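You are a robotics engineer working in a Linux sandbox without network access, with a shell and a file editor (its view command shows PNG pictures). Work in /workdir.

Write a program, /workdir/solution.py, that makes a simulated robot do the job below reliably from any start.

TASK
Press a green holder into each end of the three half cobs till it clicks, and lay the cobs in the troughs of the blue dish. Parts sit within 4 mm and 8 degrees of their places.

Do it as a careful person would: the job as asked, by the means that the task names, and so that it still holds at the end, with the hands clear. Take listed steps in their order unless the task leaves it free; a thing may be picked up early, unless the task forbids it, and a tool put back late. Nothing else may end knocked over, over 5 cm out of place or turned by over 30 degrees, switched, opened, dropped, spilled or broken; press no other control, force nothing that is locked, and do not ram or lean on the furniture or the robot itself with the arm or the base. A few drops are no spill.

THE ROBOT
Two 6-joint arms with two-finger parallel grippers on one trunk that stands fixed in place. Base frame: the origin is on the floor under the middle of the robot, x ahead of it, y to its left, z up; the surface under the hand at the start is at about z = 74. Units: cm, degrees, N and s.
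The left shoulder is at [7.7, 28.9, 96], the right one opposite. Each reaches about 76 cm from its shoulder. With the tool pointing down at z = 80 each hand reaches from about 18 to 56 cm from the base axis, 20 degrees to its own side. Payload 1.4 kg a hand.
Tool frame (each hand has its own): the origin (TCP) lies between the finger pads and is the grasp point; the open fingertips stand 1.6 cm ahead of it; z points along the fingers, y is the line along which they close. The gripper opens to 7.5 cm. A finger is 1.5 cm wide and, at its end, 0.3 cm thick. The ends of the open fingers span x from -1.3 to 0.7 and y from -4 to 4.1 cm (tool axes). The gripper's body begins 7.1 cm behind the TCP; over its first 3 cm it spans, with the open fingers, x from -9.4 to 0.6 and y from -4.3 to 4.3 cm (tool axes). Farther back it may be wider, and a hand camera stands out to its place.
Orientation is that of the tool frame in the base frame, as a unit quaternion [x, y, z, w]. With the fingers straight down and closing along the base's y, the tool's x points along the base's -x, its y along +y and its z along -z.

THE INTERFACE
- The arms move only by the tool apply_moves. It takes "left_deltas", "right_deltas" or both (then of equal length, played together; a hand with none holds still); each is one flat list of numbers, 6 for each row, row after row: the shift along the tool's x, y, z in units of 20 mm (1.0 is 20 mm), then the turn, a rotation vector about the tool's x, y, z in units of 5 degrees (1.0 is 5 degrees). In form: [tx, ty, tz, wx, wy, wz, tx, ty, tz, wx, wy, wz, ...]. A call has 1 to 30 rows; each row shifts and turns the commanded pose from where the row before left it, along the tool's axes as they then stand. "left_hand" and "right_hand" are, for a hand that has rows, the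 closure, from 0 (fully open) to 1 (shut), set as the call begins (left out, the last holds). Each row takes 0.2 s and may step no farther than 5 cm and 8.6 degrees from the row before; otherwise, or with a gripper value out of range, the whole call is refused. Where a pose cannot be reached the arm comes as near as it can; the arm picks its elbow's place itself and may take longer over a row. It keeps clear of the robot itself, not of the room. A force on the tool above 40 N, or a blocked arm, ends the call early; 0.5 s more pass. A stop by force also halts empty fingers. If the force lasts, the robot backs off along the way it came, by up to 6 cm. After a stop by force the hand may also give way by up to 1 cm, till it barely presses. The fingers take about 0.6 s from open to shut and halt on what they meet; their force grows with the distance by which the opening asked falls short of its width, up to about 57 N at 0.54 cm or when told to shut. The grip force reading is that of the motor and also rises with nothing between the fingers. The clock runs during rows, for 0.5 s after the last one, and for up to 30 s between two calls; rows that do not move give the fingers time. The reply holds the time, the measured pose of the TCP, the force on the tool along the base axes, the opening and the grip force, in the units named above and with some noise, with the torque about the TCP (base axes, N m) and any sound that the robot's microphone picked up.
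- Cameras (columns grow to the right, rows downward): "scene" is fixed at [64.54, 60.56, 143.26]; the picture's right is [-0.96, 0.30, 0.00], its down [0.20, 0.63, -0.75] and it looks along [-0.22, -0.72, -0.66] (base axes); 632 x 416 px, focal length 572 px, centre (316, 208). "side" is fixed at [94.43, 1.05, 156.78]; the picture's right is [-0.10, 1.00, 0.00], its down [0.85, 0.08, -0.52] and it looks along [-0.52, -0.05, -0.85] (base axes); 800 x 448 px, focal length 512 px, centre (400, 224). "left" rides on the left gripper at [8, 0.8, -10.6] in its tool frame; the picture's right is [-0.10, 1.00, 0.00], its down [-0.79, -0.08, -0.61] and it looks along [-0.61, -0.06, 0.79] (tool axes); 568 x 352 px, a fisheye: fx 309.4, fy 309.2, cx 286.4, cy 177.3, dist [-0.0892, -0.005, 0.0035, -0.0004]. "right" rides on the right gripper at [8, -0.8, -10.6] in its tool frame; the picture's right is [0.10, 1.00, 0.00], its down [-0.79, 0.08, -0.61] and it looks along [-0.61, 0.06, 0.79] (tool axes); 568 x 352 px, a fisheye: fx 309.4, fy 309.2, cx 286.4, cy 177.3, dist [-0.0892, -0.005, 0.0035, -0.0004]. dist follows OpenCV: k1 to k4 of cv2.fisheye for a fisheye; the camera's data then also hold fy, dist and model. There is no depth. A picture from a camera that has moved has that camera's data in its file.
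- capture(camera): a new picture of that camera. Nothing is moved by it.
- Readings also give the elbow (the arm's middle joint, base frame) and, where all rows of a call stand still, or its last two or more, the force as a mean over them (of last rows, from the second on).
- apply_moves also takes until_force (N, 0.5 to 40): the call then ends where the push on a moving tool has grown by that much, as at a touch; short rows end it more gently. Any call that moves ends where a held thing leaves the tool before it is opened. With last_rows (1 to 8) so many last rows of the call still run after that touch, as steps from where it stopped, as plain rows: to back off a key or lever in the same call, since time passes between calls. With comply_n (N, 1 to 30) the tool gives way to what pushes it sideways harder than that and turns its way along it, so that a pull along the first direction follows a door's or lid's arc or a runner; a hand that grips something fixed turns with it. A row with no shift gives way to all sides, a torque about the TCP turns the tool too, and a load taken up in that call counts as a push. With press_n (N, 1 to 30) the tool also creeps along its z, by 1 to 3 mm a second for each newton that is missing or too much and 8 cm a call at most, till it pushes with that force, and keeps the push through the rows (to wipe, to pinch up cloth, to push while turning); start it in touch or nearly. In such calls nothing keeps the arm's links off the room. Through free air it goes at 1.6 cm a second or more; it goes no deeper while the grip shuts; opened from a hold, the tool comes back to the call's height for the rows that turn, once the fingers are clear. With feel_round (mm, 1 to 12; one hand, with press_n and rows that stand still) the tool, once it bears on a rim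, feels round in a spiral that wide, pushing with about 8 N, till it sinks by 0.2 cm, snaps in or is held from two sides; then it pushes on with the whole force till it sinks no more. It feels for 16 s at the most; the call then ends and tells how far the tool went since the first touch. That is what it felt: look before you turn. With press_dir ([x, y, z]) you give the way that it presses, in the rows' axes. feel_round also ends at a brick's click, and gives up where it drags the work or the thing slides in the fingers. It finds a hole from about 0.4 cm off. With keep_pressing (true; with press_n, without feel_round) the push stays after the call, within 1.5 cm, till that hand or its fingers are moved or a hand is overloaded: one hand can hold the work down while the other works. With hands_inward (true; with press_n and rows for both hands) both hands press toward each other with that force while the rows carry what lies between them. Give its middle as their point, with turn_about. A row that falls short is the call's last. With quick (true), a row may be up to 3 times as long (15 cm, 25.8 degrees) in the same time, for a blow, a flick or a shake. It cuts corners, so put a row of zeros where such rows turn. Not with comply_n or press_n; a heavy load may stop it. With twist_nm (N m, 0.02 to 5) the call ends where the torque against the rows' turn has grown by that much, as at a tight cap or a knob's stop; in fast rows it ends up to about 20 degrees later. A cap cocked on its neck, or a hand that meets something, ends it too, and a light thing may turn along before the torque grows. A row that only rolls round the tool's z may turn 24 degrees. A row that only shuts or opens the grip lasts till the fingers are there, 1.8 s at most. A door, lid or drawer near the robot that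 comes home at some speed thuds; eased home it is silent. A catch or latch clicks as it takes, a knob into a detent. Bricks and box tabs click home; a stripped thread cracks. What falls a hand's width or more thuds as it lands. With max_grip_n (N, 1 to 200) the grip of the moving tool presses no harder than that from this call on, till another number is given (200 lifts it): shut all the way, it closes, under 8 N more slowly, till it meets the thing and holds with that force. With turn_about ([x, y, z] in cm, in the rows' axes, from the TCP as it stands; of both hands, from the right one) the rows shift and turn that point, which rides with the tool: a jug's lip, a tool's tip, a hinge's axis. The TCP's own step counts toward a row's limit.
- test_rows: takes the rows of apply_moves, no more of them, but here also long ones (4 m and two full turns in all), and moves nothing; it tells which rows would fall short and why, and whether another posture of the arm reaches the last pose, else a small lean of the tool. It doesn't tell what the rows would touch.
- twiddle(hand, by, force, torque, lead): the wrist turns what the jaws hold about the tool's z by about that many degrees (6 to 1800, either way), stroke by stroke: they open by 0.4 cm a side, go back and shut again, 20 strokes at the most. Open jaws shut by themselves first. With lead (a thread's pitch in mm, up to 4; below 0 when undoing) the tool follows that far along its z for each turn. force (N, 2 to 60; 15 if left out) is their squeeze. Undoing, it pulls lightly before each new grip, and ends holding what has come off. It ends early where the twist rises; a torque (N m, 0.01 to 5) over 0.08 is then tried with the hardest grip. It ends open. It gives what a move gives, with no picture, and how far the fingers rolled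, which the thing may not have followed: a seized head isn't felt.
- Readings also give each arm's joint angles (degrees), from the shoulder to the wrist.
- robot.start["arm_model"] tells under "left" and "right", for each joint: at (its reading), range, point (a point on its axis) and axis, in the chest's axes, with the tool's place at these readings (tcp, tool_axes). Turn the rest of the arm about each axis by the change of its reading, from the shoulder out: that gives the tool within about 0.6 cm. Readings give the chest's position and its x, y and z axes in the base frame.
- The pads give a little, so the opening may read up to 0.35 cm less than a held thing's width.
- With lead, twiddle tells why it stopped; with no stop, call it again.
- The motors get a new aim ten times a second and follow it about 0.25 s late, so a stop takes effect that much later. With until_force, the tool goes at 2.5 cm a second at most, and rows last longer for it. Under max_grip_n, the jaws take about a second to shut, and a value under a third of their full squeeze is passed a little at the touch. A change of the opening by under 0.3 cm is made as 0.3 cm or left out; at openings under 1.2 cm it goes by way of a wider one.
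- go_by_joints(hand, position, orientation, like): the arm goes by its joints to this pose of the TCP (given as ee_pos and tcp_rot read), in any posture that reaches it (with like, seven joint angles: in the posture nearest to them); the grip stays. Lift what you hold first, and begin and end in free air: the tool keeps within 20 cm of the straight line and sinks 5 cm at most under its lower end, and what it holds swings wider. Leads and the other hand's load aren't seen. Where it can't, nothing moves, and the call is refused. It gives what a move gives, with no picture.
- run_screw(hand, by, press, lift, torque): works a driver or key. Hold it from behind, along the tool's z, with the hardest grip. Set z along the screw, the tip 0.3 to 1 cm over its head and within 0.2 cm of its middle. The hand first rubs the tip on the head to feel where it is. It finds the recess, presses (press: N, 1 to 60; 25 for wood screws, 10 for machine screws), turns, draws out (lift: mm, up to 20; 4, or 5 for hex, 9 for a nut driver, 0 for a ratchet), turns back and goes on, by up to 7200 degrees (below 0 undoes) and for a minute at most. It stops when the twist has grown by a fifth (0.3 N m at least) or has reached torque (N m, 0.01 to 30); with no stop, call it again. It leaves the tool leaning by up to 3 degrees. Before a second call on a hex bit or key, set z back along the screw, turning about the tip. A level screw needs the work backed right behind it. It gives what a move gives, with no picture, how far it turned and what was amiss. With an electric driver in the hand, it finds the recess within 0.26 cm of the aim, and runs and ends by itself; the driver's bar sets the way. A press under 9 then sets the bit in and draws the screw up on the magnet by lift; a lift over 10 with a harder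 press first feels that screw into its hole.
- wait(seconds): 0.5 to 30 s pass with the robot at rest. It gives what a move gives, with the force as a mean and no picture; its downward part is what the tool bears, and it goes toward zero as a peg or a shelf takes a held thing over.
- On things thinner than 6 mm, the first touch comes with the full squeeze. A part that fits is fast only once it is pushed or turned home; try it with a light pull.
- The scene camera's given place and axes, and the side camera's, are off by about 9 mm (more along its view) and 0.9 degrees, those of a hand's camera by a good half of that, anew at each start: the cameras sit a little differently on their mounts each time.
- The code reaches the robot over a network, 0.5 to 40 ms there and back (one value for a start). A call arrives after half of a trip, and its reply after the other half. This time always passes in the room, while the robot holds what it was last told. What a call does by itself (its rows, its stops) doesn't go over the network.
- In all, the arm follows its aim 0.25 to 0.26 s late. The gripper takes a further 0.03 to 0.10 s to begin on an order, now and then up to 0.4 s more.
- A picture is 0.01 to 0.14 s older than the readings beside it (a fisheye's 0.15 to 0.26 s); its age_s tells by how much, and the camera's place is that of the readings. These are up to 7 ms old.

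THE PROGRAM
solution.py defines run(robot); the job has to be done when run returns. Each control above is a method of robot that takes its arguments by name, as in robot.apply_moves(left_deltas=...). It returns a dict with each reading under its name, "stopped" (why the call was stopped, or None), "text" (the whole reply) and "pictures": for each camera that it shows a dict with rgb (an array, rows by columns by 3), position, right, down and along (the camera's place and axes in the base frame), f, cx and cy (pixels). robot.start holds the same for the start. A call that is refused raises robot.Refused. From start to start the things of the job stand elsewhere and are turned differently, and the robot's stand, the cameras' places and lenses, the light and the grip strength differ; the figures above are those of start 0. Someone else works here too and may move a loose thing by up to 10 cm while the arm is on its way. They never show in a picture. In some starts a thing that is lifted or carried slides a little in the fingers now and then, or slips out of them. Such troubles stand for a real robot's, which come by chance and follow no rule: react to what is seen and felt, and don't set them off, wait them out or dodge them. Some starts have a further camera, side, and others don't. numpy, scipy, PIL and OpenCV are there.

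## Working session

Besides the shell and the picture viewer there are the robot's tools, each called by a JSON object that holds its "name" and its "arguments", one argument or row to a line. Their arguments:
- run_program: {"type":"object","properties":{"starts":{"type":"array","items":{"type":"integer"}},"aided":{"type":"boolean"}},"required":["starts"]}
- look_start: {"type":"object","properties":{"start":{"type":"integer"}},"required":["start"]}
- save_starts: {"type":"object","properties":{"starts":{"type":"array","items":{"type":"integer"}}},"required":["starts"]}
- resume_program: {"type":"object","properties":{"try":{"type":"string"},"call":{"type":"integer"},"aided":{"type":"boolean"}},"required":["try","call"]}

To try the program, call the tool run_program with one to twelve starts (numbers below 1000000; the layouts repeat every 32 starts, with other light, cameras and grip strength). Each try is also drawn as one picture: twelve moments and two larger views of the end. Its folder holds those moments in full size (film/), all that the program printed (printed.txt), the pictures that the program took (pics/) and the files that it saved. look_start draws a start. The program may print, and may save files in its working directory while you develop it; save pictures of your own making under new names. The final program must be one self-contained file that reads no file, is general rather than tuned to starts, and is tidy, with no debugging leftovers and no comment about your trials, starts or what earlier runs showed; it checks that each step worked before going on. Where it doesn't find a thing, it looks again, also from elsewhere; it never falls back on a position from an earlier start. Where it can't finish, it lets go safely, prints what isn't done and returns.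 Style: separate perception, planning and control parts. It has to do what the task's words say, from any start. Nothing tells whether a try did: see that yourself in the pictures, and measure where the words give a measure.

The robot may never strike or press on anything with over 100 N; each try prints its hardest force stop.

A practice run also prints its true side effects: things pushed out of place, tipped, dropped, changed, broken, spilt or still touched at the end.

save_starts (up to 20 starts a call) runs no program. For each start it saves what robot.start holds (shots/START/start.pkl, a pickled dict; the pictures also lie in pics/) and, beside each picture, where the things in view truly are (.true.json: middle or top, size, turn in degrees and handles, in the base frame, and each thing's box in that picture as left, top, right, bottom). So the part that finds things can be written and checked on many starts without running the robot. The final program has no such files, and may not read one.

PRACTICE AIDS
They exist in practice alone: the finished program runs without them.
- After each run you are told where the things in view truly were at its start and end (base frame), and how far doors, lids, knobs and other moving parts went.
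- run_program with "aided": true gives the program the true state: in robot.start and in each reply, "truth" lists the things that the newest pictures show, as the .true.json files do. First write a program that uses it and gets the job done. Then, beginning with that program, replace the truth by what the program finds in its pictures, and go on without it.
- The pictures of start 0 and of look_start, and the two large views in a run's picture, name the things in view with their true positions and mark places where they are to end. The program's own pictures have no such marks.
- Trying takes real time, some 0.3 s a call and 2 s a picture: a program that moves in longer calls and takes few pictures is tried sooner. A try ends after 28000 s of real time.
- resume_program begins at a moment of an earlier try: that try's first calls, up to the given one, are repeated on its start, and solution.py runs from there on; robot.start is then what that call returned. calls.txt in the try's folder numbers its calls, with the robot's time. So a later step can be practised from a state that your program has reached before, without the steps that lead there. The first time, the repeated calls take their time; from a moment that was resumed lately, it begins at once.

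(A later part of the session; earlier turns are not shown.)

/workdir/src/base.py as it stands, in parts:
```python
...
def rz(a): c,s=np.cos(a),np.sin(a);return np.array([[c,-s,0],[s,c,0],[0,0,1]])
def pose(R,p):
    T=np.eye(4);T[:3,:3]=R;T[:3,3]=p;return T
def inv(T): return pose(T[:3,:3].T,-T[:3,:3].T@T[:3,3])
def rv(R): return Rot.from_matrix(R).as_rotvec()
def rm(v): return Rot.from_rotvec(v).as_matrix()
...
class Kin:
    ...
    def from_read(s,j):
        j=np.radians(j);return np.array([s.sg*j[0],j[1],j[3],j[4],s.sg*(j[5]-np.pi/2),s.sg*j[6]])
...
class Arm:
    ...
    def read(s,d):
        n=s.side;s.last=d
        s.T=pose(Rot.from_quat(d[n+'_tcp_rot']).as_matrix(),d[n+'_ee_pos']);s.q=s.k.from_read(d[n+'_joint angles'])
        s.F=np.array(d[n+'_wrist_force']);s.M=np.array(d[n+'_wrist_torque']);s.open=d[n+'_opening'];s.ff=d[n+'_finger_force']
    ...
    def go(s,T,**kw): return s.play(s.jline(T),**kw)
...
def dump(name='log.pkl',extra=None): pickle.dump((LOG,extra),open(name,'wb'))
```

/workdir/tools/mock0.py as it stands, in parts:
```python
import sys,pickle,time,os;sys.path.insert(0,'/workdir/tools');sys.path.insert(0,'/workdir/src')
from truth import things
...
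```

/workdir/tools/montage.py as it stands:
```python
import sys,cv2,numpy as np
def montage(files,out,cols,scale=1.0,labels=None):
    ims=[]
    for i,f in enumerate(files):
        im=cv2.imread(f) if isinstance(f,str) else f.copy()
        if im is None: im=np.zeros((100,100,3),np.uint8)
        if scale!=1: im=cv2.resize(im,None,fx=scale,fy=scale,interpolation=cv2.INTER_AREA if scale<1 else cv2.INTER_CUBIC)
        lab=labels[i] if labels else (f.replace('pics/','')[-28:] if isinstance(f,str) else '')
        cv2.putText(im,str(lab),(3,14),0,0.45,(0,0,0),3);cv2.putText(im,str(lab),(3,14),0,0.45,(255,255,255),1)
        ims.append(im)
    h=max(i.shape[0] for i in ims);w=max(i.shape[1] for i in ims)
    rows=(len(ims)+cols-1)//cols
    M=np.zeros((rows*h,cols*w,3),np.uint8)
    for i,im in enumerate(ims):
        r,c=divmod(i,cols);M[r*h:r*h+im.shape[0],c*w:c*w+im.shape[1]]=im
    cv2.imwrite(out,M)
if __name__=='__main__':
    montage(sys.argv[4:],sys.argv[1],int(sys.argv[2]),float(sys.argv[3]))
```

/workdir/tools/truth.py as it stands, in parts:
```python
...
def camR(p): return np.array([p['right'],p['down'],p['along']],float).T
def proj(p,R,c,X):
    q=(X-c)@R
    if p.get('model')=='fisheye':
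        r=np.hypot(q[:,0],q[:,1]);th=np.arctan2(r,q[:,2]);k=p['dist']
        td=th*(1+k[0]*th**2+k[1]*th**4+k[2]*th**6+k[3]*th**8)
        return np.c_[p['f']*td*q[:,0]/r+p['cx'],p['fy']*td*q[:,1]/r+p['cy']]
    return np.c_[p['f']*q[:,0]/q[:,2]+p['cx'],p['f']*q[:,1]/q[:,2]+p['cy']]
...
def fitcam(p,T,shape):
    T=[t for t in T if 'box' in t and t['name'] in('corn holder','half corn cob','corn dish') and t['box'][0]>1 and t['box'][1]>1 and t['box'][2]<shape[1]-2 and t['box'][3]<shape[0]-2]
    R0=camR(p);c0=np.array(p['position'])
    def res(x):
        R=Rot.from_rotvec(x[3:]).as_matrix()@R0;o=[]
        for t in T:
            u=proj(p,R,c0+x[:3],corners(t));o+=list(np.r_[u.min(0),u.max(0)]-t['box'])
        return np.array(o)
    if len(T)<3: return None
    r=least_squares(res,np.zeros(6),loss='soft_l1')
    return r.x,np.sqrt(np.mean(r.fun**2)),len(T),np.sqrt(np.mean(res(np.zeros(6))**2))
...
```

View /workdir/out/a.png

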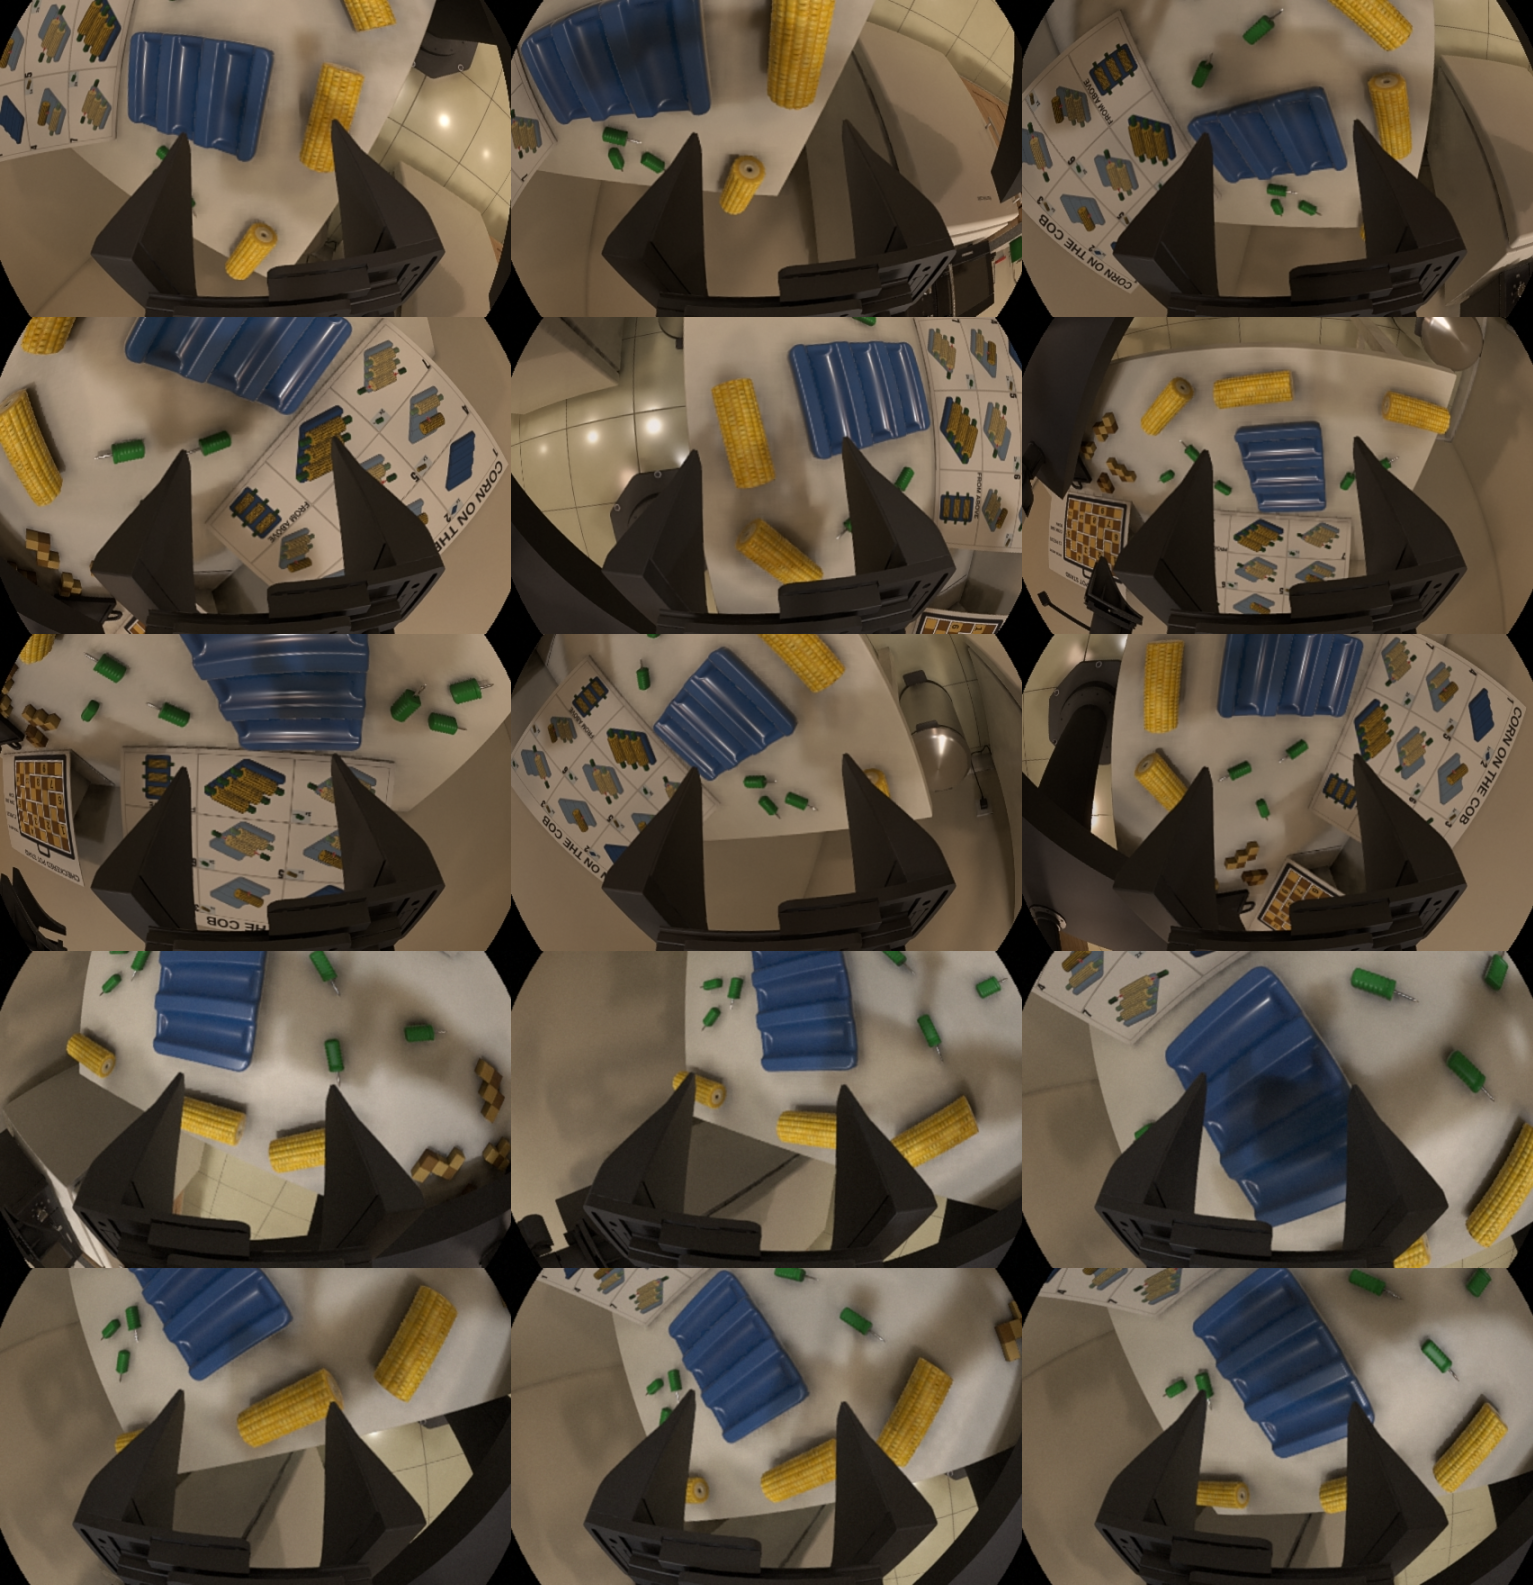

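View /workdir/out/b.png

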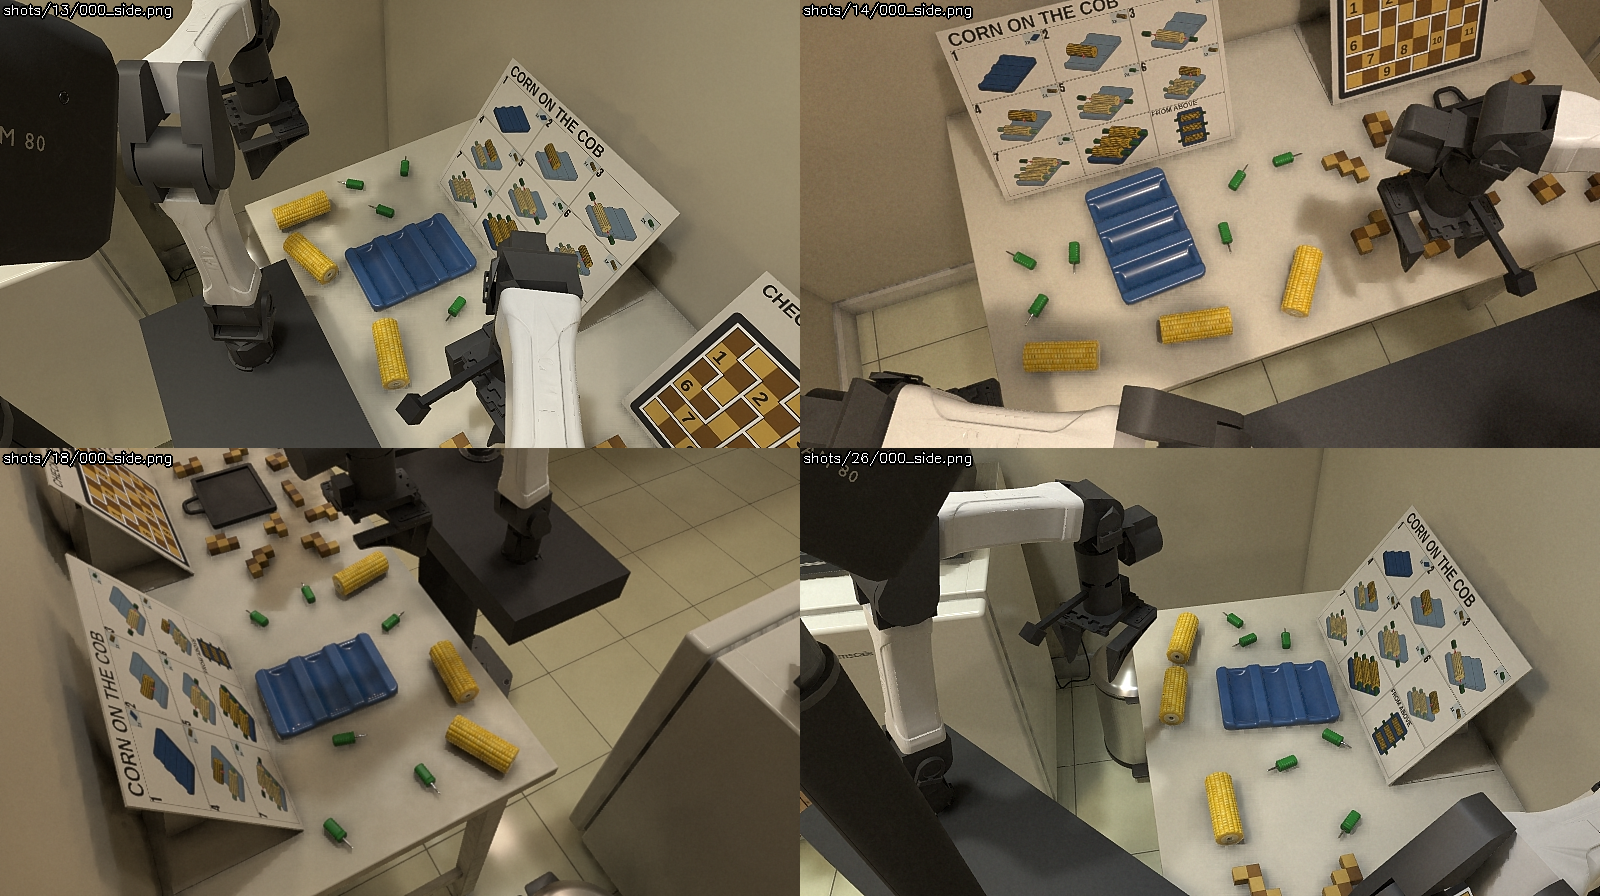

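```bash
cd /workdir; rm out/a.png out/b.png; cat > tools/rect.py <<'E'
import pickle,numpy as np,sys,cv2
from montage import montage
from truth import *
def rect(p,o,ex,ey,W,H,s,g=.65):
    u,v=np.meshgrid(np.arange(int(W*s))/s-W/2,np.arange(int(H*s))/s-H/2)
    X=o+u.reshape(-1,1)*ex+v.reshape(-1,1)*ey
    m=proj(p,camR(p),p['position'],X).astype(np.float32).reshape(u.shape+(2,))
    return (255*(cv2.remap(p['rgb'][...,::-1].copy(),m[...,0],m[...,1],cv2.INTER_CUBIC)/255.)**g).astype(np.uint8)
E
python3 - <<'E'
import sys;sys.path.insert(0,'tools')
from rect import *
bd=[]
for r in('011_start7','011_start21','011_start14'):
    caps,tr=pickle.load(open(f'runs/{r}/caps.pkl','rb'))
    Di=[t for t in tr if t['name']=='corn dish'][0]
    for i,c in enumerate(caps[2:]):
        p=c[2]['pictures'][c[0]]
        o=np.array(Di['centre']);a=np.radians(Di['yaw']);u=proj(p,camR(p),p['position'],o[None])[0]
        if 70<u[1]<170 and 150<u[0]<420: bd.append((np.linalg.norm(p['position']-o),(255*(p['rgb'][...,::-1]/255.)**.6).astype(np.uint8),u))
bd.sort(key=lambda x:x[0])
ims=[]
for d,im,u in bd[:6]:
    x=int(np.clip(u[0]-140,0,568-280));y=int(np.clip(u[1]-110,0,352-220));ims.append(im[y:y+220,x:x+280])
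montage(ims,'out/b.png',3,1.9)
E
```

```text
(no output)
```

View /workdir/out/b.png

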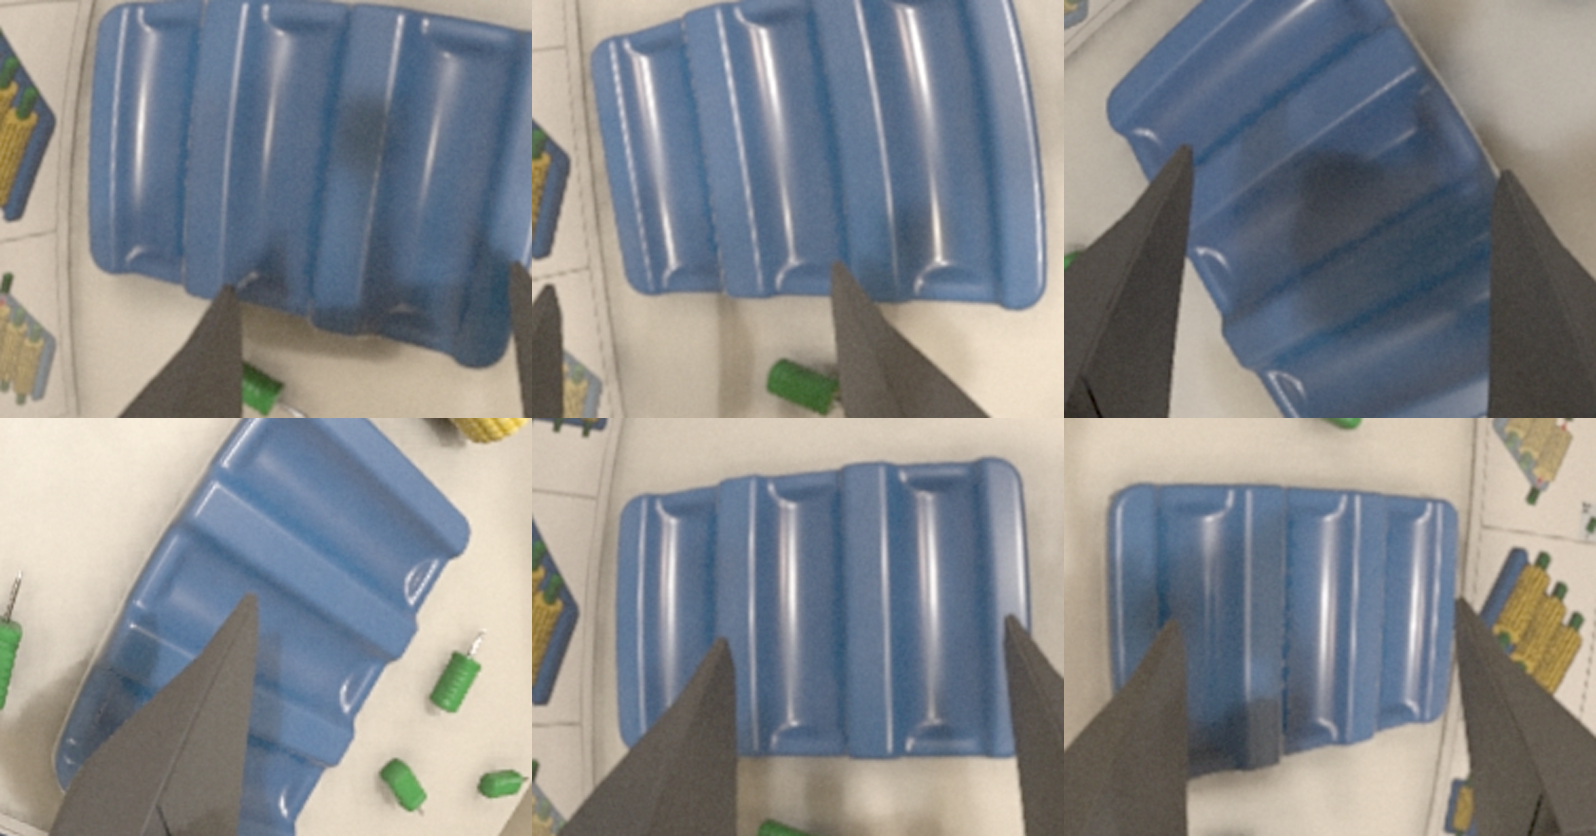

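```bash
cd /workdir; python3 - <<'E'
import sys;sys.path.insert(0,'tools')
from rect import *
import glob
ims=[]
caps,tr=pickle.load(open('runs/011_start14/caps.pkl','rb'))
L=[]
for r in('011_start7','011_start21','011_start14'):
    caps,tr=pickle.load(open(f'runs/{r}/caps.pkl','rb'))
    for c in caps[2:]:
        p=c[2]['pictures'][c[0]]
        for t in tr:
            if t['name']=='corn holder':
                o=np.array(t['centre']);u=proj(p,camR(p),p['position'],o[None])[0]
                if 45<u[1]<110 and 100<u[0]<460: L.append((np.linalg.norm(p['position']-o),p,u))
L.sort(key=lambda x:x[0])
for d,p,u in L[:10]:
    x=int(u[0]-50);y=int(u[1]-45);ims.append((255*(p['rgb'][y:y+90,x:x+100,::-1]/255.)**.7).astype(np.uint8))
montage(ims,'out/b.png',5,3)
print([round(l[0]) for l in L[:10]])
print(sorted(glob.glob('runs/006_start7/pics/*.png')))
E
```

```text
[23, 23, 24, 25, 25, 26, 27, 28, 29, 29]
['runs/006_start7/pics/000_left.png', 'runs/006_start7/pics/000_right.png', 'runs/006_start7/pics/000_scene.png', 'runs/006_start7/pics/000_side.png', 'runs/006_start7/pics/003_right.png', 'runs/006_start7/pics/006_right.png', 'runs/006_start7/pics/008_right.png', 'runs/006_start7/pics/010_right.png', 'runs/006_start7/pics/013_right.png', 'runs/006_start7/pics/015_right.png', 'runs/006_start7/pics/016_scene.png', 'runs/006_start7/pics/018_right.png', 'runs/006_start7/pics/023_right.png', 'runs/006_start7/pics/025_right.png', 'runs/006_start7/pics/027_right.png', 'runs/006_start7/pics/029_right.png', 'runs/006_start7/pics/032_right.png', 'runs/006_start7/pics/034_right.png', 'runs/006_start7/pics/035_scene.png', 'runs/006_start7/pics/036_side.png']
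```

View /workdir/out/b.png

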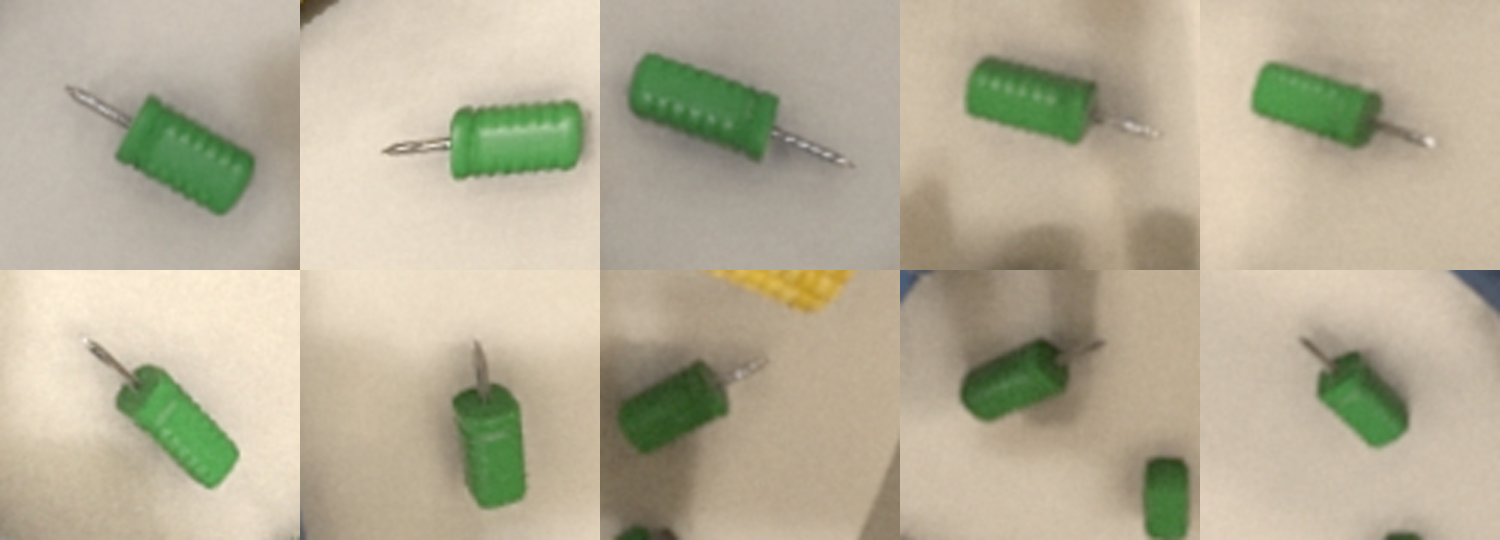

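```bash
cd /workdir; cat > src/see0.py <<'E'
import numpy as np, cv2
from base import *
class Pic:
    def __init__(s,d):
        s.d=d;s.f=np.array([d['f'],d.get('fy',d['f'])]);s.c=np.array([d['cx'],d['cy']]);s.k=d.get('dist') if d.get('model')=='fisheye' else None
        R=np.array([d['right'],d['down'],d['along']],float).T;u,_,v=np.linalg.svd(R);s.T=pose(u@v,d['position'])
        im=d['rgb'].astype(np.float32);s.h,s.w=im.shape[:2]
        p=im[::4,::4].reshape(-1,3)+1;l=np.log(p[:,[0,2]]/p[:,1:2]);ok=(p[:,1]>.45*np.percentile(p[:,1],95))&(abs(l[:,0]-.1)<.25)&(abs(l[:,1]+.15)<.3)
        a,b=np.median(l[ok],0);im=im/np.exp([a,0,b]).astype(np.float32);s.im=im
        r,g,b=cv2.split(im)
        s.key={'holder':g-np.maximum(r,b),'cob':np.minimum(r,g*1.2)-b,'dish':b-r}
        s.val=g
    def proj(s,X):
        if s.k is None: return X[...,:2]/np.maximum(X[...,2:],1e-3)*s.f+s.c
        r=np.hypot(X[...,0],X[...,1])+1e-9;t=np.arctan2(r,X[...,2]);k=s.k;t2=t*t
        return X[...,:2]*(t*(1+t2*(k[0]+t2*(k[1]+t2*(k[2]+t2*k[3]))))/r)[...,None]*s.f+s.c
    def inside(s,u,m=3):
        ok=(u[...,0]>m)&(u[...,1]>m)&(u[...,0]<s.w-1-m)&(u[...,1]<s.h-1-m)
        return ok if s.k is None else ok&(np.linalg.norm(u-s.c,axis=-1)<290-m)
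def ring(n): return np.arange(n)*2*np.pi/n
def lathe(prof,n=32,p=2):
    a=ring(n);c,s=np.cos(a),np.sin(a);k=(abs(c)**p+abs(s)**p)**(-1/p)
    return np.concatenate([np.c_[np.full(n,x),r*k*c,r*k*s] for x,r in prof])
def slab(prof,hx,hy,r):
    out=[]
    for z,i in prof:
        for q in range(4):
            for a in np.radians(q*90+np.arange(0,91,22.5)):
                m=np.radians(q*90+45);out.append([(hx-r)*np.sign(np.cos(m))+(r-i)*np.cos(a),(hy-r)*np.sign(np.sin(m))+(r-i)*np.sin(a),z])
    return np.array(out)
SH={'cob':lathe([(-5.5,2.0),(-5.2,2.22),(5.2,2.22),(5.5,2.0)]),
    'holder':np.r_[lathe([(-1.8,.6),(-1.5,.88),(1.2,.88)],24,4),lathe([(1.8,.88)],24)],
    'dish':slab([(-.85,.1),(.75,0),(1.05,.3)],7.2,10.8,1.2)}
def contour(pic,V,T,gap=5,nmax=40):
    "T: thing in camera. returns points (thing frame), px, normals"
    X=V@T[:3,:3].T+T[:3,3];z=X.mean(0);z/=np.linalg.norm(z);x=np.cross([0,1,0],z);x/=np.linalg.norm(x);d=X@z
    if d.min()<.3 or z[2]<.1: return None
    q=(np.c_[X@x,X@np.cross(z,x)]/d[:,None]).astype(np.float32);i=cv2.convexHull(q,returnPoints=False)[:,0];i=np.r_[i,i[0]]
    u=pic.proj(X[i]);L=np.r_[0,np.cumsum(np.linalg.norm(np.diff(u,axis=0),axis=1)+1e-9)];n=int(np.clip(L[-1]/gap,12,nmax))
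    t=(np.arange(n)+.5)/n*L[-1];j=np.searchsorted(L,t)-1;e=V[i[j+1]]-V[i[j]];P=V[i[j]]+e*((t-L[j])/(L[j+1]-L[j]))[:,None]
    u=pic.proj(P@T[:3,:3].T+T[:3,3]);w=pic.proj((P+1e-3*e)@T[:3,:3].T+T[:3,3])-u;w/=np.linalg.norm(w,axis=1)[:,None]
    return P,u,np.c_[w[:,1],-w[:,0]]
def samp(im,u): return cv2.remap(im,u[...,0].astype(np.float32),u[...,1].astype(np.float32),cv2.INTER_LINEAR,borderMode=cv2.BORDER_REPLICATE)
def edges(pic,kind,u,n,R):
    t=np.arange(-R-3,R+3.01,.5);U=u[:,None]+t[:,None]*n[:,None];w=np.c_[n[:,1],-n[:,0]][:,None]
    K=sum(samp(pic.key[kind],U+a*w) for a in(-1,0,1))/3;Vv=samp(pic.val,U)+15
    ins=(K[:,:-12]+K[:,1:-11]+K[:,2:-10])/3;out=(K[:,12:]+K[:,11:-1]+K[:,10:-2])/3;g=K[:,4:-8]-K[:,8:-4]
    lim={'holder':.1,'cob':.3,'dish':.15}[kind]
    good=(ins>lim*Vv[:,1:-11])&(out<.45*ins)&(out<lim*Vv[:,11:-1])
    sc=np.where(good,g,0)*np.exp(-.5*(t[6:-6]/R)**2);j=sc.argmax(1);a=np.arange(len(u))
    prof=K[a[:,None],j[:,None]+np.arange(13)];dd=np.maximum(prof[:,:-1]-prof[:,1:],0)**2
    off=t[6:-6][j]+(dd*(np.arange(12)-5.5)*.5).sum(1)/(dd.sum(1)+1e-6)
    return off,(sc[a,j]>0)&pic.inside(u+off[:,None]*n)
E
cat > tools/ana1.py <<'E'
import sys;sys.path.insert(0,'/workdir/tools');sys.path.insert(0,'/workdir/src')
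from see0 import *
from montage import montage
KIND={'corn dish':'dish','half corn cob':'cob','corn holder':'holder'}
def tthings(tr):
    out=[]
    for t in tr:
        if t['name'] in KIND:
            k=KIND[t['name']];T=pose(rz((t['yaw']+180*(k=='holder'))*D),t['centre']);T[2,3]={'dish':75.05,'cob':76.25,'holder':74.9}[k]
            if k=='holder': T=T@pose(np.eye(3),[-1.1,0,0])
            out.append((k,T))
    return out
def fingermask(pics):
    m=np.max([p.val for p in pics],0);m=(m<.5*np.median(m)).astype(np.uint8);return cv2.dilate(m,np.ones((9,9),np.uint8))
def measure(p,C,th,R,fm):
    out=[]
    for i,(k,T) in enumerate(th):
        c=contour(p,SH[k],inv(C)@T,4,80 if k=='dish' else 40)
        if c is None: continue
        P,u,n=c;off,ok=edges(p,k,u,n,R);e=u+off[:,None]*n
        if fm is not None: ok&=samp(fm,e)==0
        if k=='dish': ok&=~((P[:,2]>0)&(abs(P[:,0])>6)&(abs((P[:,1]+3.45)%6.9-3.45)<2.7))
        if ok.sum()>3: out.append((i,P[ok],e[ok],n[ok]))
    return out
def resid(p,C,th,M):
    Ci=inv(C);o=[]
    for i,P,e,n in M:
        T=Ci@th[i][1];o.append(((p.proj(P@T[:3,:3].T+T[:3,3])-e)*n).sum(1))
    return np.concatenate(o) if o else np.zeros(0)
def tw(x): return pose(rm(x[3:6]*D),x[:3])
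def fitcam(p,C,th,fm):
    for R in(30,30,16,8,4,3):
        M=measure(p,C,[t for t in th if R<20 or t[0]!='holder'],R,fm)
        r=least_squares(lambda x:np.r_[resid(p,C@tw(x),th,M),x*(2 if R>10 else .05)],np.zeros(6),loss='cauchy',f_scale=R/6);C=C@tw(r.x)
    return C,M,r
def draw(p,C,th,M):
    im=np.ascontiguousarray(p.d['rgb'][...,::-1]);im=cv2.resize(im,None,fx=2,fy=2)
    for i,P,e,n in M:
        T=inv(C)@th[i][1]
        for a,b in zip(e,p.proj(P@T[:3,:3].T+T[:3,3])): cv2.circle(im,tuple((a*2+.5).round().astype(int)),1,(0,0,255),-1);cv2.circle(im,tuple((b*2+.5).round().astype(int)),1,(255,0,255),-1)
    return im
if __name__=='__main__':
    for run in('011_start7','011_start21','011_start14'):
        caps,tr=pickle.load(open(f'runs/{run}/caps.pkl','rb'));th=sorted(tthings(tr),key=lambda t:t[0]=='holder')
        pics=[Pic(c[2]['pictures'][c[0]]) for c in caps];fm={s:fingermask([p for p,c in zip(pics,caps) if c[0]==s]) for s in{c[0] for c in caps[2:]}}
        res=[];ims=[]
        for c,p in zip(caps,pics):
            C,M,r=fitcam(p,p.T,th,fm.get(c[0]));e=resid(p,C,th,M);d=inv(p.T)@C
            res.append((c[0],C,M,None if c[1] is None else Kin(c[0]).from_read(c[1][c[0]+'_joint angles']),c[3]))
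            if len(res)%6==1: print(run,c[0],len(e),'mad %.2f'%(1.48*np.median(abs(e))),d[:3,3],rv(d[:3,:3])/D)
            if len(res) in(4,30): ims.append(draw(p,C,th,M))
        pickle.dump((th,res),open(f'out/{run}.fit','wb'))
        if run=='011_start7': montage(ims,'out/a.png',1)
E
time timeout 500 python3 tools/ana1.py
```

```text
011_start7 scene 271 mad 0.64 [-0.83 -0.29  1.52] [ 0.02  0.26 -0.13]Traceback (most recent call last):
  File "/workdir/tools/ana1.py", line 48, in <module>
    C,M,r=fitcam(p,p.T,th,fm.get(c[0]));e=resid(p,C,th,M);d=inv(p.T)@C
          ~~~~~~^^^^^^^^^^^^^^^^^^^^^^^
  File "/workdir/tools/ana1.py", line 33, in fitcam
    M=measure(p,C,[t for t in th if R<20 or t[0]!='holder'],R,fm)
  File "/workdir/tools/ana1.py", line 21, in measure
    if fm is not None: ok&=samp(fm,e)==0
                       ^^^^^^^^^^^^^^^^^
ValueError: non-broadcastable output operand with shape (80,) doesn't match the broadcast shape (80,80)

real	0m1.107s
user	0m0.861s
sys	0m0.403s
```

```bash
cd /workdir; python3 - <<'E'
s=open('src/see0.py').read()
s=s.replace("borderMode=cv2.BORDER_REPLICATE)","borderMode=cv2.BORDER_REPLICATE).reshape(u.shape[:-1]+im.shape[2:])")
open('src/see0.py','w').write(s)
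E
time timeout 500 python3 tools/ana1.py
```

```text
011_start7 scene 271 mad 0.64 [-0.83 -0.29  1.52] [ 0.02  0.26 -0.13]
011_start7 left 136 mad 0.32 [ 0.97 -0.26  0.56] [ 1.6  -4.53  2.18]
011_start7 left 167 mad 0.67 [1.2  0.35 0.44] [ 2.46 -2.85  3.27]
011_start7 left 152 mad 0.60 [ 0.56 -0.16  1.08] [-1.11  0.04  4.53]
011_start7 left 161 mad 0.53 [0.66 0.33 0.49] [ 2.66 -1.02  3.42]
011_start7 right 207 mad 0.64 [ 0.62 -0.46  0.84] [-1.21  0.74  0.91]
011_start7 right 143 mad 0.35 [ 0.06 -0.62  0.48] [-0.28  1.23  0.99]
011_start7 right 216 mad 0.90 [-0.08  0.3  -0.02] [-0.57  0.98  1.21]
011_start7 right 196 mad 1.03 [-0.01  0.17  0.68] [ 1.04 -0.62 -0.33]
011_start21 scene 222 mad 0.51 [-0.9  -4.04 -1.  ] [-1.08  0.25 -1.  ]
011_start21 left 159 mad 0.45 [-0.09 -0.11  0.65] [ 0.84 -0.11  0.31]
011_start21 left 132 mad 0.73 [-0.4  -0.16  1.11] [-2.15  1.32  1.11]
011_start21 left 148 mad 0.77 [-0.19  0.08  0.81] [ 1.05 -0.77  0.27]
011_start21 left 210 mad 0.99 [-0.17  0.39  0.79] [1.5 0.7 0.2]
011_start21 right 212 mad 0.48 [ 0.91 -1.07 -0.43] [-1.87  0.71  2.06]
011_start21 right 214 mad 0.62 [ 0.43 -0.95 -0.67] [-0.69  1.4   2.47]
011_start21 right 214 mad 0.72 [ 0.11 -1.09 -0.95] [0.31 1.72 2.5 ]
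011_start21 right 217 mad 0.65 [ 0.26  0.4  -0.67] [ 1.82 -0.16  2.24]
011_start14 scene 248 mad 0.58 [2.19 1.77 0.71] [ 0.18 -0.93  1.65]
011_start14 left 124 mad 0.76 [ 0.72  0.31 -1.54] [-2.65 -0.23 -1.47]
011_start14 left 186 mad 0.41 [-1.33  0.8  -2.1 ] [0.83 4.19 0.99]
011_start14 left 142 mad 0.59 [-0.9   0.07 -1.88] [-1.93  3.49  0.25]
011_start14 left 218 mad 0.73 [ 0.34 -0.32 -1.82] [-2.08  1.46  1.25]
011_start14 left 142 mad 0.77 [ 1.69  0.84 -1.08] [-0.56 -3.61 -1.93]
011_start14 left 153 mad 0.97 [-1.19 -0.46 -1.78] [-3.39  1.99 -3.04]
real	0m12.037s
user	0m11.462s
sys	0m0.673s
```

View /workdir/out/a.png

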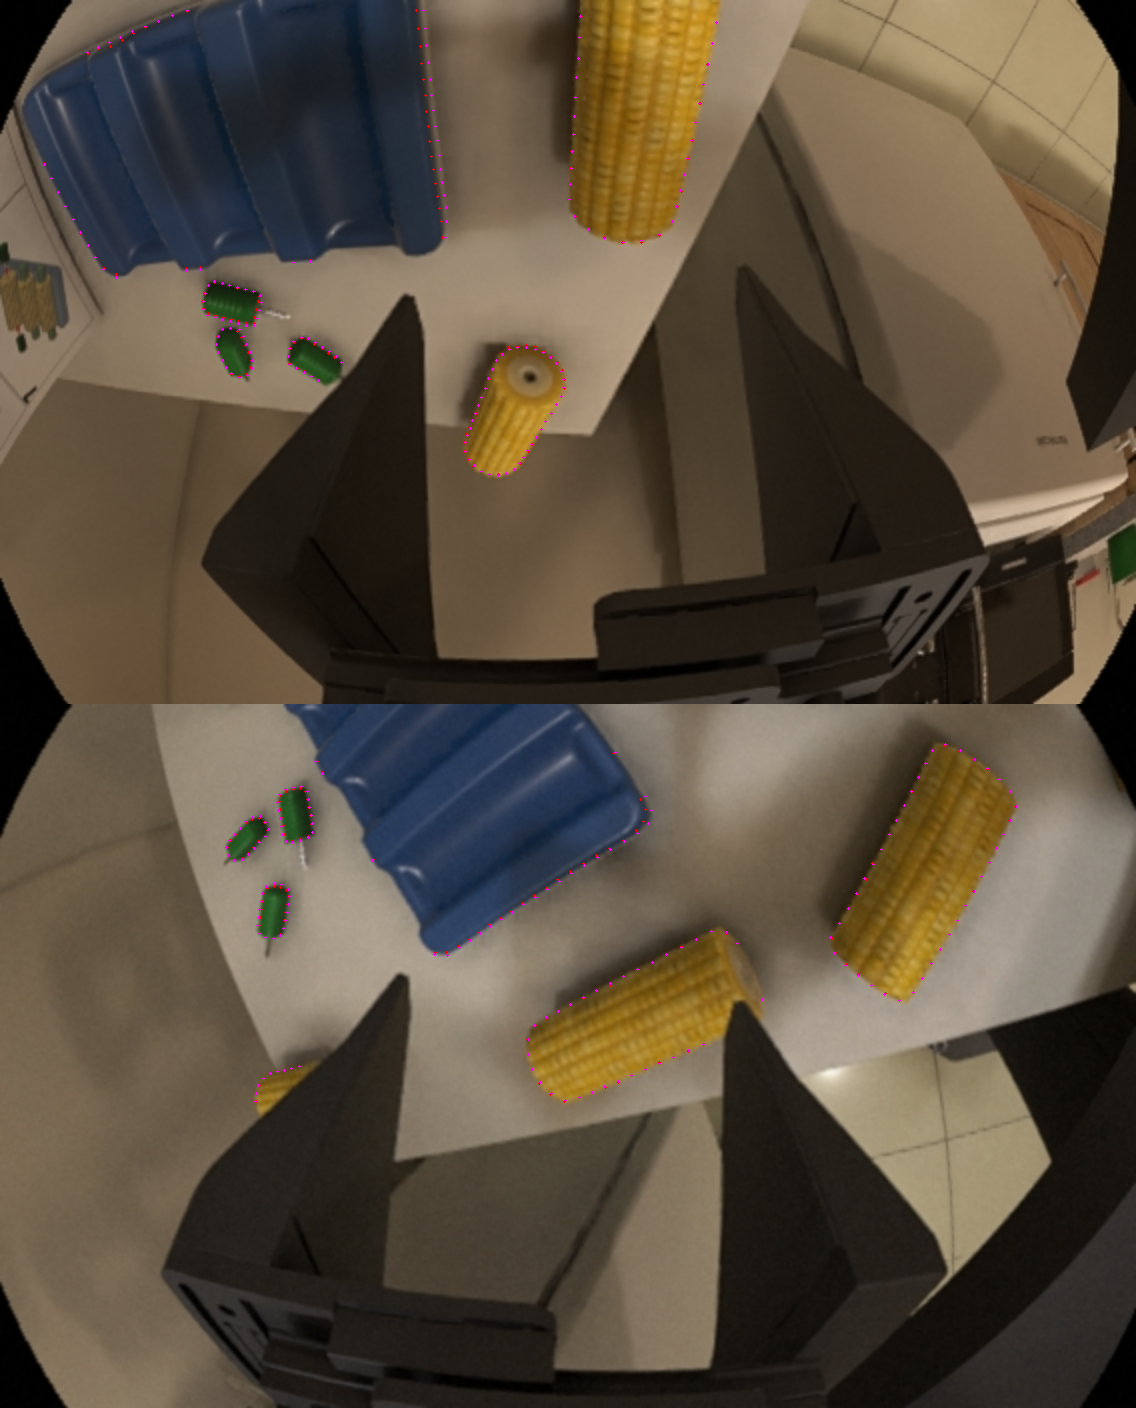

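```bash
cd /workdir; cat > tools/ana2.py <<'E'
from ana1 import *
import see0
def shapes(s):
    return {'cob':lathe([(-s[0],s[1]),(-5.2,s[2]),(-2.5,s[3]),(2.5,s[3]),(5.2,s[2]),(s[0],s[1])]),
    'holder':np.r_[lathe([(s[4],s[5]),(-1.4,s[6]),(1.1,s[6])],24,s[15]),lathe([(s[7],s[8])],24)],
    'dish':slab([(-.7,s[9]),(0,s[10]),(.7,s[11]),(1.05,s[12])],7.2,10.8+s[13],s[14])}
s=np.array([5.5,2.0,2.2,2.23,-1.8,.6,.88,1.8,.88,.2,.05,0.02,.3,0,1.2,4.])
def cont(pic,V,T,gap,nmax):
    X=V@T[:3,:3].T+T[:3,3];z=X.mean(0);z/=np.linalg.norm(z);x=np.cross([0,1,0],z);x/=np.linalg.norm(x);d=X@z
    if d.min()<.3 or z[2]<.1: return None
    q=(np.c_[X@x,X@np.cross(z,x)]/d[:,None]).astype(np.float32);i=cv2.convexHull(q,returnPoints=False)[:,0];i=np.r_[i,i[0]]
    u=pic.proj(X[i]);L=np.r_[0,np.cumsum(np.linalg.norm(np.diff(u,axis=0),axis=1)+1e-9)];n=int(np.clip(L[-1]/gap,12,nmax))
    t=(np.arange(n)+.5)/n*L[-1];j=np.searchsorted(L,t)-1;f=((t-L[j])/(L[j+1]-L[j]))[:,None]
    return i[j],i[j+1],f
def rows(p,C,th,SHs,dS,fm):
    out=[]
    for ti,(k,T) in enumerate(th):
        A=inv(C)@T;c=contour(p,SHs[k],A,4,100 if k=='dish' else 40)
        if c is None: continue
        i0,i1,f=cont(p,SHs[k],A,4,100 if k=='dish' else 40)
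        P,u,n=c;off,ok=edges(p,k,u,n,3);e=u+off[:,None]*n
        if fm is not None: ok&=samp(fm,e)==0
        if k=='dish': ok&=~((P[:,2]>0)&(abs(P[:,0])>6)&(abs((P[:,1]+3.45)%6.9-3.45)<2.7))
        X=P@A[:3,:3].T+A[:3,3];g=np.stack([((p.proj(X+1e-3*d)-u)*n).sum(1)*1e3 for d in np.eye(3)],1);go=g@A[:3,:3]
        Js=np.stack([((d[k][i0]*(1-f)+d[k][i1]*f)*go).sum(1) for d in dS],1)
        out.append((ti,k,off[ok],-np.c_[g,np.cross(X,g)*D][ok],np.c_[go[:,:2],np.cross(P,go)[:,2]*D][ok],Js[ok]))
    return out
data=[]
for run in('011_start7','011_start21','011_start14'):
    caps,tr=pickle.load(open(f'runs/{run}/caps.pkl','rb'));th,res=pickle.load(open(f'out/{run}.fit','rb'))
    pics=[Pic(c[2]['pictures'][c[0]]) for c in caps];fm={s:fingermask([p for p,c in zip(pics,caps) if c[0]==s]) for s in{c[0] for c in caps[2:]}}
    data.append((run,pics,fm,[list(t) for t in th],[list(r) for r in res],[t[1].copy() for t in th]))
for it in range(7):
    S0=shapes(s);dS=[{k:(v-S0[k])*1e3 for k,v in shapes(s+1e-3*d).items()} for d in np.eye(len(s))];ns=len(s);N=ns+90;H=np.eye(N)*1e-6;H[:ns,:ns]+=np.eye(ns)*30;H[15,15]=1;b=np.zeros(N);back=[];st={}
    for ri,(run,pics,fm,th,res,T0) in enumerate(data):
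        for ti,t in enumerate(th):
            d=inv(t[1])@T0[ti];w=np.array([1/.03**2,1/.03**2,1/.3**2]);sl=np.arange(3)+ns+ri*30+ti*3;H[sl,sl]+=w;b[sl]+=w*np.r_[d[:2,3],rv(d[:3,:3])[2]/D]
        for p,r in zip(pics,res):
            R=rows(p,r[1],th,S0,dS,fm.get(r[0]));J=[];y=[]
            for ti,k,off,Jc,Jt,Js in R:
                j=np.zeros((len(off),N+6));j[:,:ns]=Js;j[:,ns+ri*30+ti*3:][:,:3]=Jt;j[:,N:]=Jc;J.append(j);y.append(off);st.setdefault(k,[]).extend(off)
            J=np.concatenate(J);y=np.concatenate(y);w=1/(1+(y/.6)**2)/.5**2;h=J.T@(J*w[:,None]);g=J.T@(w*y);Hi=np.linalg.inv(h[N:,N:]+np.eye(6)*.01)
            if r[3] is not None: H+=h[:N,:N]-h[:N,N:]@Hi@h[N:,:N];b+=g[:N]-h[:N,N:]@Hi@g[N:]
            back.append((r,Hi,h[N:,:N],g[N:]));r[2]=h[N:,N:]
    x=np.linalg.solve(H,b);s=s+x[:ns]
    for r,Hi,h,g in back: r[1]=r[1]@tw(Hi@(g-h@x))
    for ri,d in enumerate(data):
        for ti,t in enumerate(d[3]): v=x[ns+ri*30+ti*3:][:3];t[1]=t[1]@pose(rz(v[2]*D),[v[0],v[1],0])
    print(s,{k:round(1.48*np.median(np.abs(v)),2) for k,v in st.items()})
for run,pics,fm,th,res,T0 in data:
    print(np.array([np.r_[(inv(a)@t[1])[:2,3],rv((inv(a)@t[1])[:3,:3])[2]/D] for a,t in zip(T0,th)]).T)
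    pickle.dump((th,[r+[p.T] for r,p in zip(res,pics)]),open(f'out/{run}.fit2','wb'))
E
time timeout 550 python3 tools/ana2.py
```

```text
[ 5.45  2.08  2.22  2.22 -1.69  0.62  0.81  1.73  0.88  0.29  0.11  0.07  0.36 -0.01  1.35  3.74] {'dish': np.float64(0.86), 'cob': np.float64(0.32), 'holder': np.float64(1.01)}
[ 5.44  2.11  2.21  2.22 -1.66  0.62  0.8   1.73  0.86  0.32  0.12  0.07  0.37 -0.02  1.39  3.87] {'dish': np.float64(0.43), 'cob': np.float64(0.24), 'holder': np.float64(0.36)}
[ 5.43  2.12  2.22  2.21 -1.66  0.62  0.79  1.73  0.86  0.34  0.12  0.07  0.38 -0.03  1.41  3.93] {'dish': np.float64(0.35), 'cob': np.float64(0.24), 'holder': np.float64(0.31)}
[ 5.43  2.13  2.21  2.21 -1.65  0.62  0.79  1.73  0.85  0.36  0.12  0.07  0.39 -0.03  1.42  3.97] {'dish': np.float64(0.33), 'cob': np.float64(0.24), 'holder': np.float64(0.31)}
[ 5.43  2.13  2.21  2.21 -1.65  0.62  0.79  1.73  0.85  0.37  0.12  0.07  0.39 -0.03  1.42  3.98] {'dish': np.float64(0.32), 'cob': np.float64(0.24), 'holder': np.float64(0.31)}
[ 5.43  2.13  2.21  2.21 -1.65  0.62  0.79  1.73  0.85  0.38  0.12  0.07  0.39 -0.03  1.42  3.99] {'dish': np.float64(0.31), 'cob': np.float64(0.24), 'holder': np.float64(0.31)}
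[ 5.43  2.14  2.21  2.21 -1.65  0.62  0.79  1.73  0.85  0.38  0.12  0.07  0.39 -0.03  1.42  3.99] {'dish': np.float64(0.31), 'cob': np.float64(0.24), 'holder': np.float64(0.31)}
[[ 0.01 -0.07 -0.04 -0.01  0.04 -0.02 -0.01 -0.07 -0.   -0.03]
 [ 0.03  0.    0.01  0.02 -0.01  0.05  0.   -0.   -0.02 -0.04]
 [-0.07 -0.05  0.15  0.3  -0.15 -0.07  0.07 -0.15  0.15 -0.17]]
[[ 0.01 -0.04 -0.01  0.02  0.01 -0.02 -0.    0.01 -0.04  0.01]
 [ 0.02 -0.02  0.01  0.   -0.    0.05 -0.02 -0.05 -0.08  0.01]
 [-0.4  -0.08  0.05  0.38  0.03 -0.37  0.24 -0.04  0.52  0.27]]
[[-0.01 -0.01  0.01  0.03  0.04 -0.02  0.01 -0.02  0.04  0.04]
 [-0.01 -0.06 -0.04 -0.05 -0.05 -0.05 -0.02  0.03 -0.04  0.04]
 [-0.27  0.33 -0.15  0.31 -0.27  0.1   0.07 -0.1   0.16 -0.07]]
real	0m10.017s
user	0m17.741s
sys	0m0.803s
```

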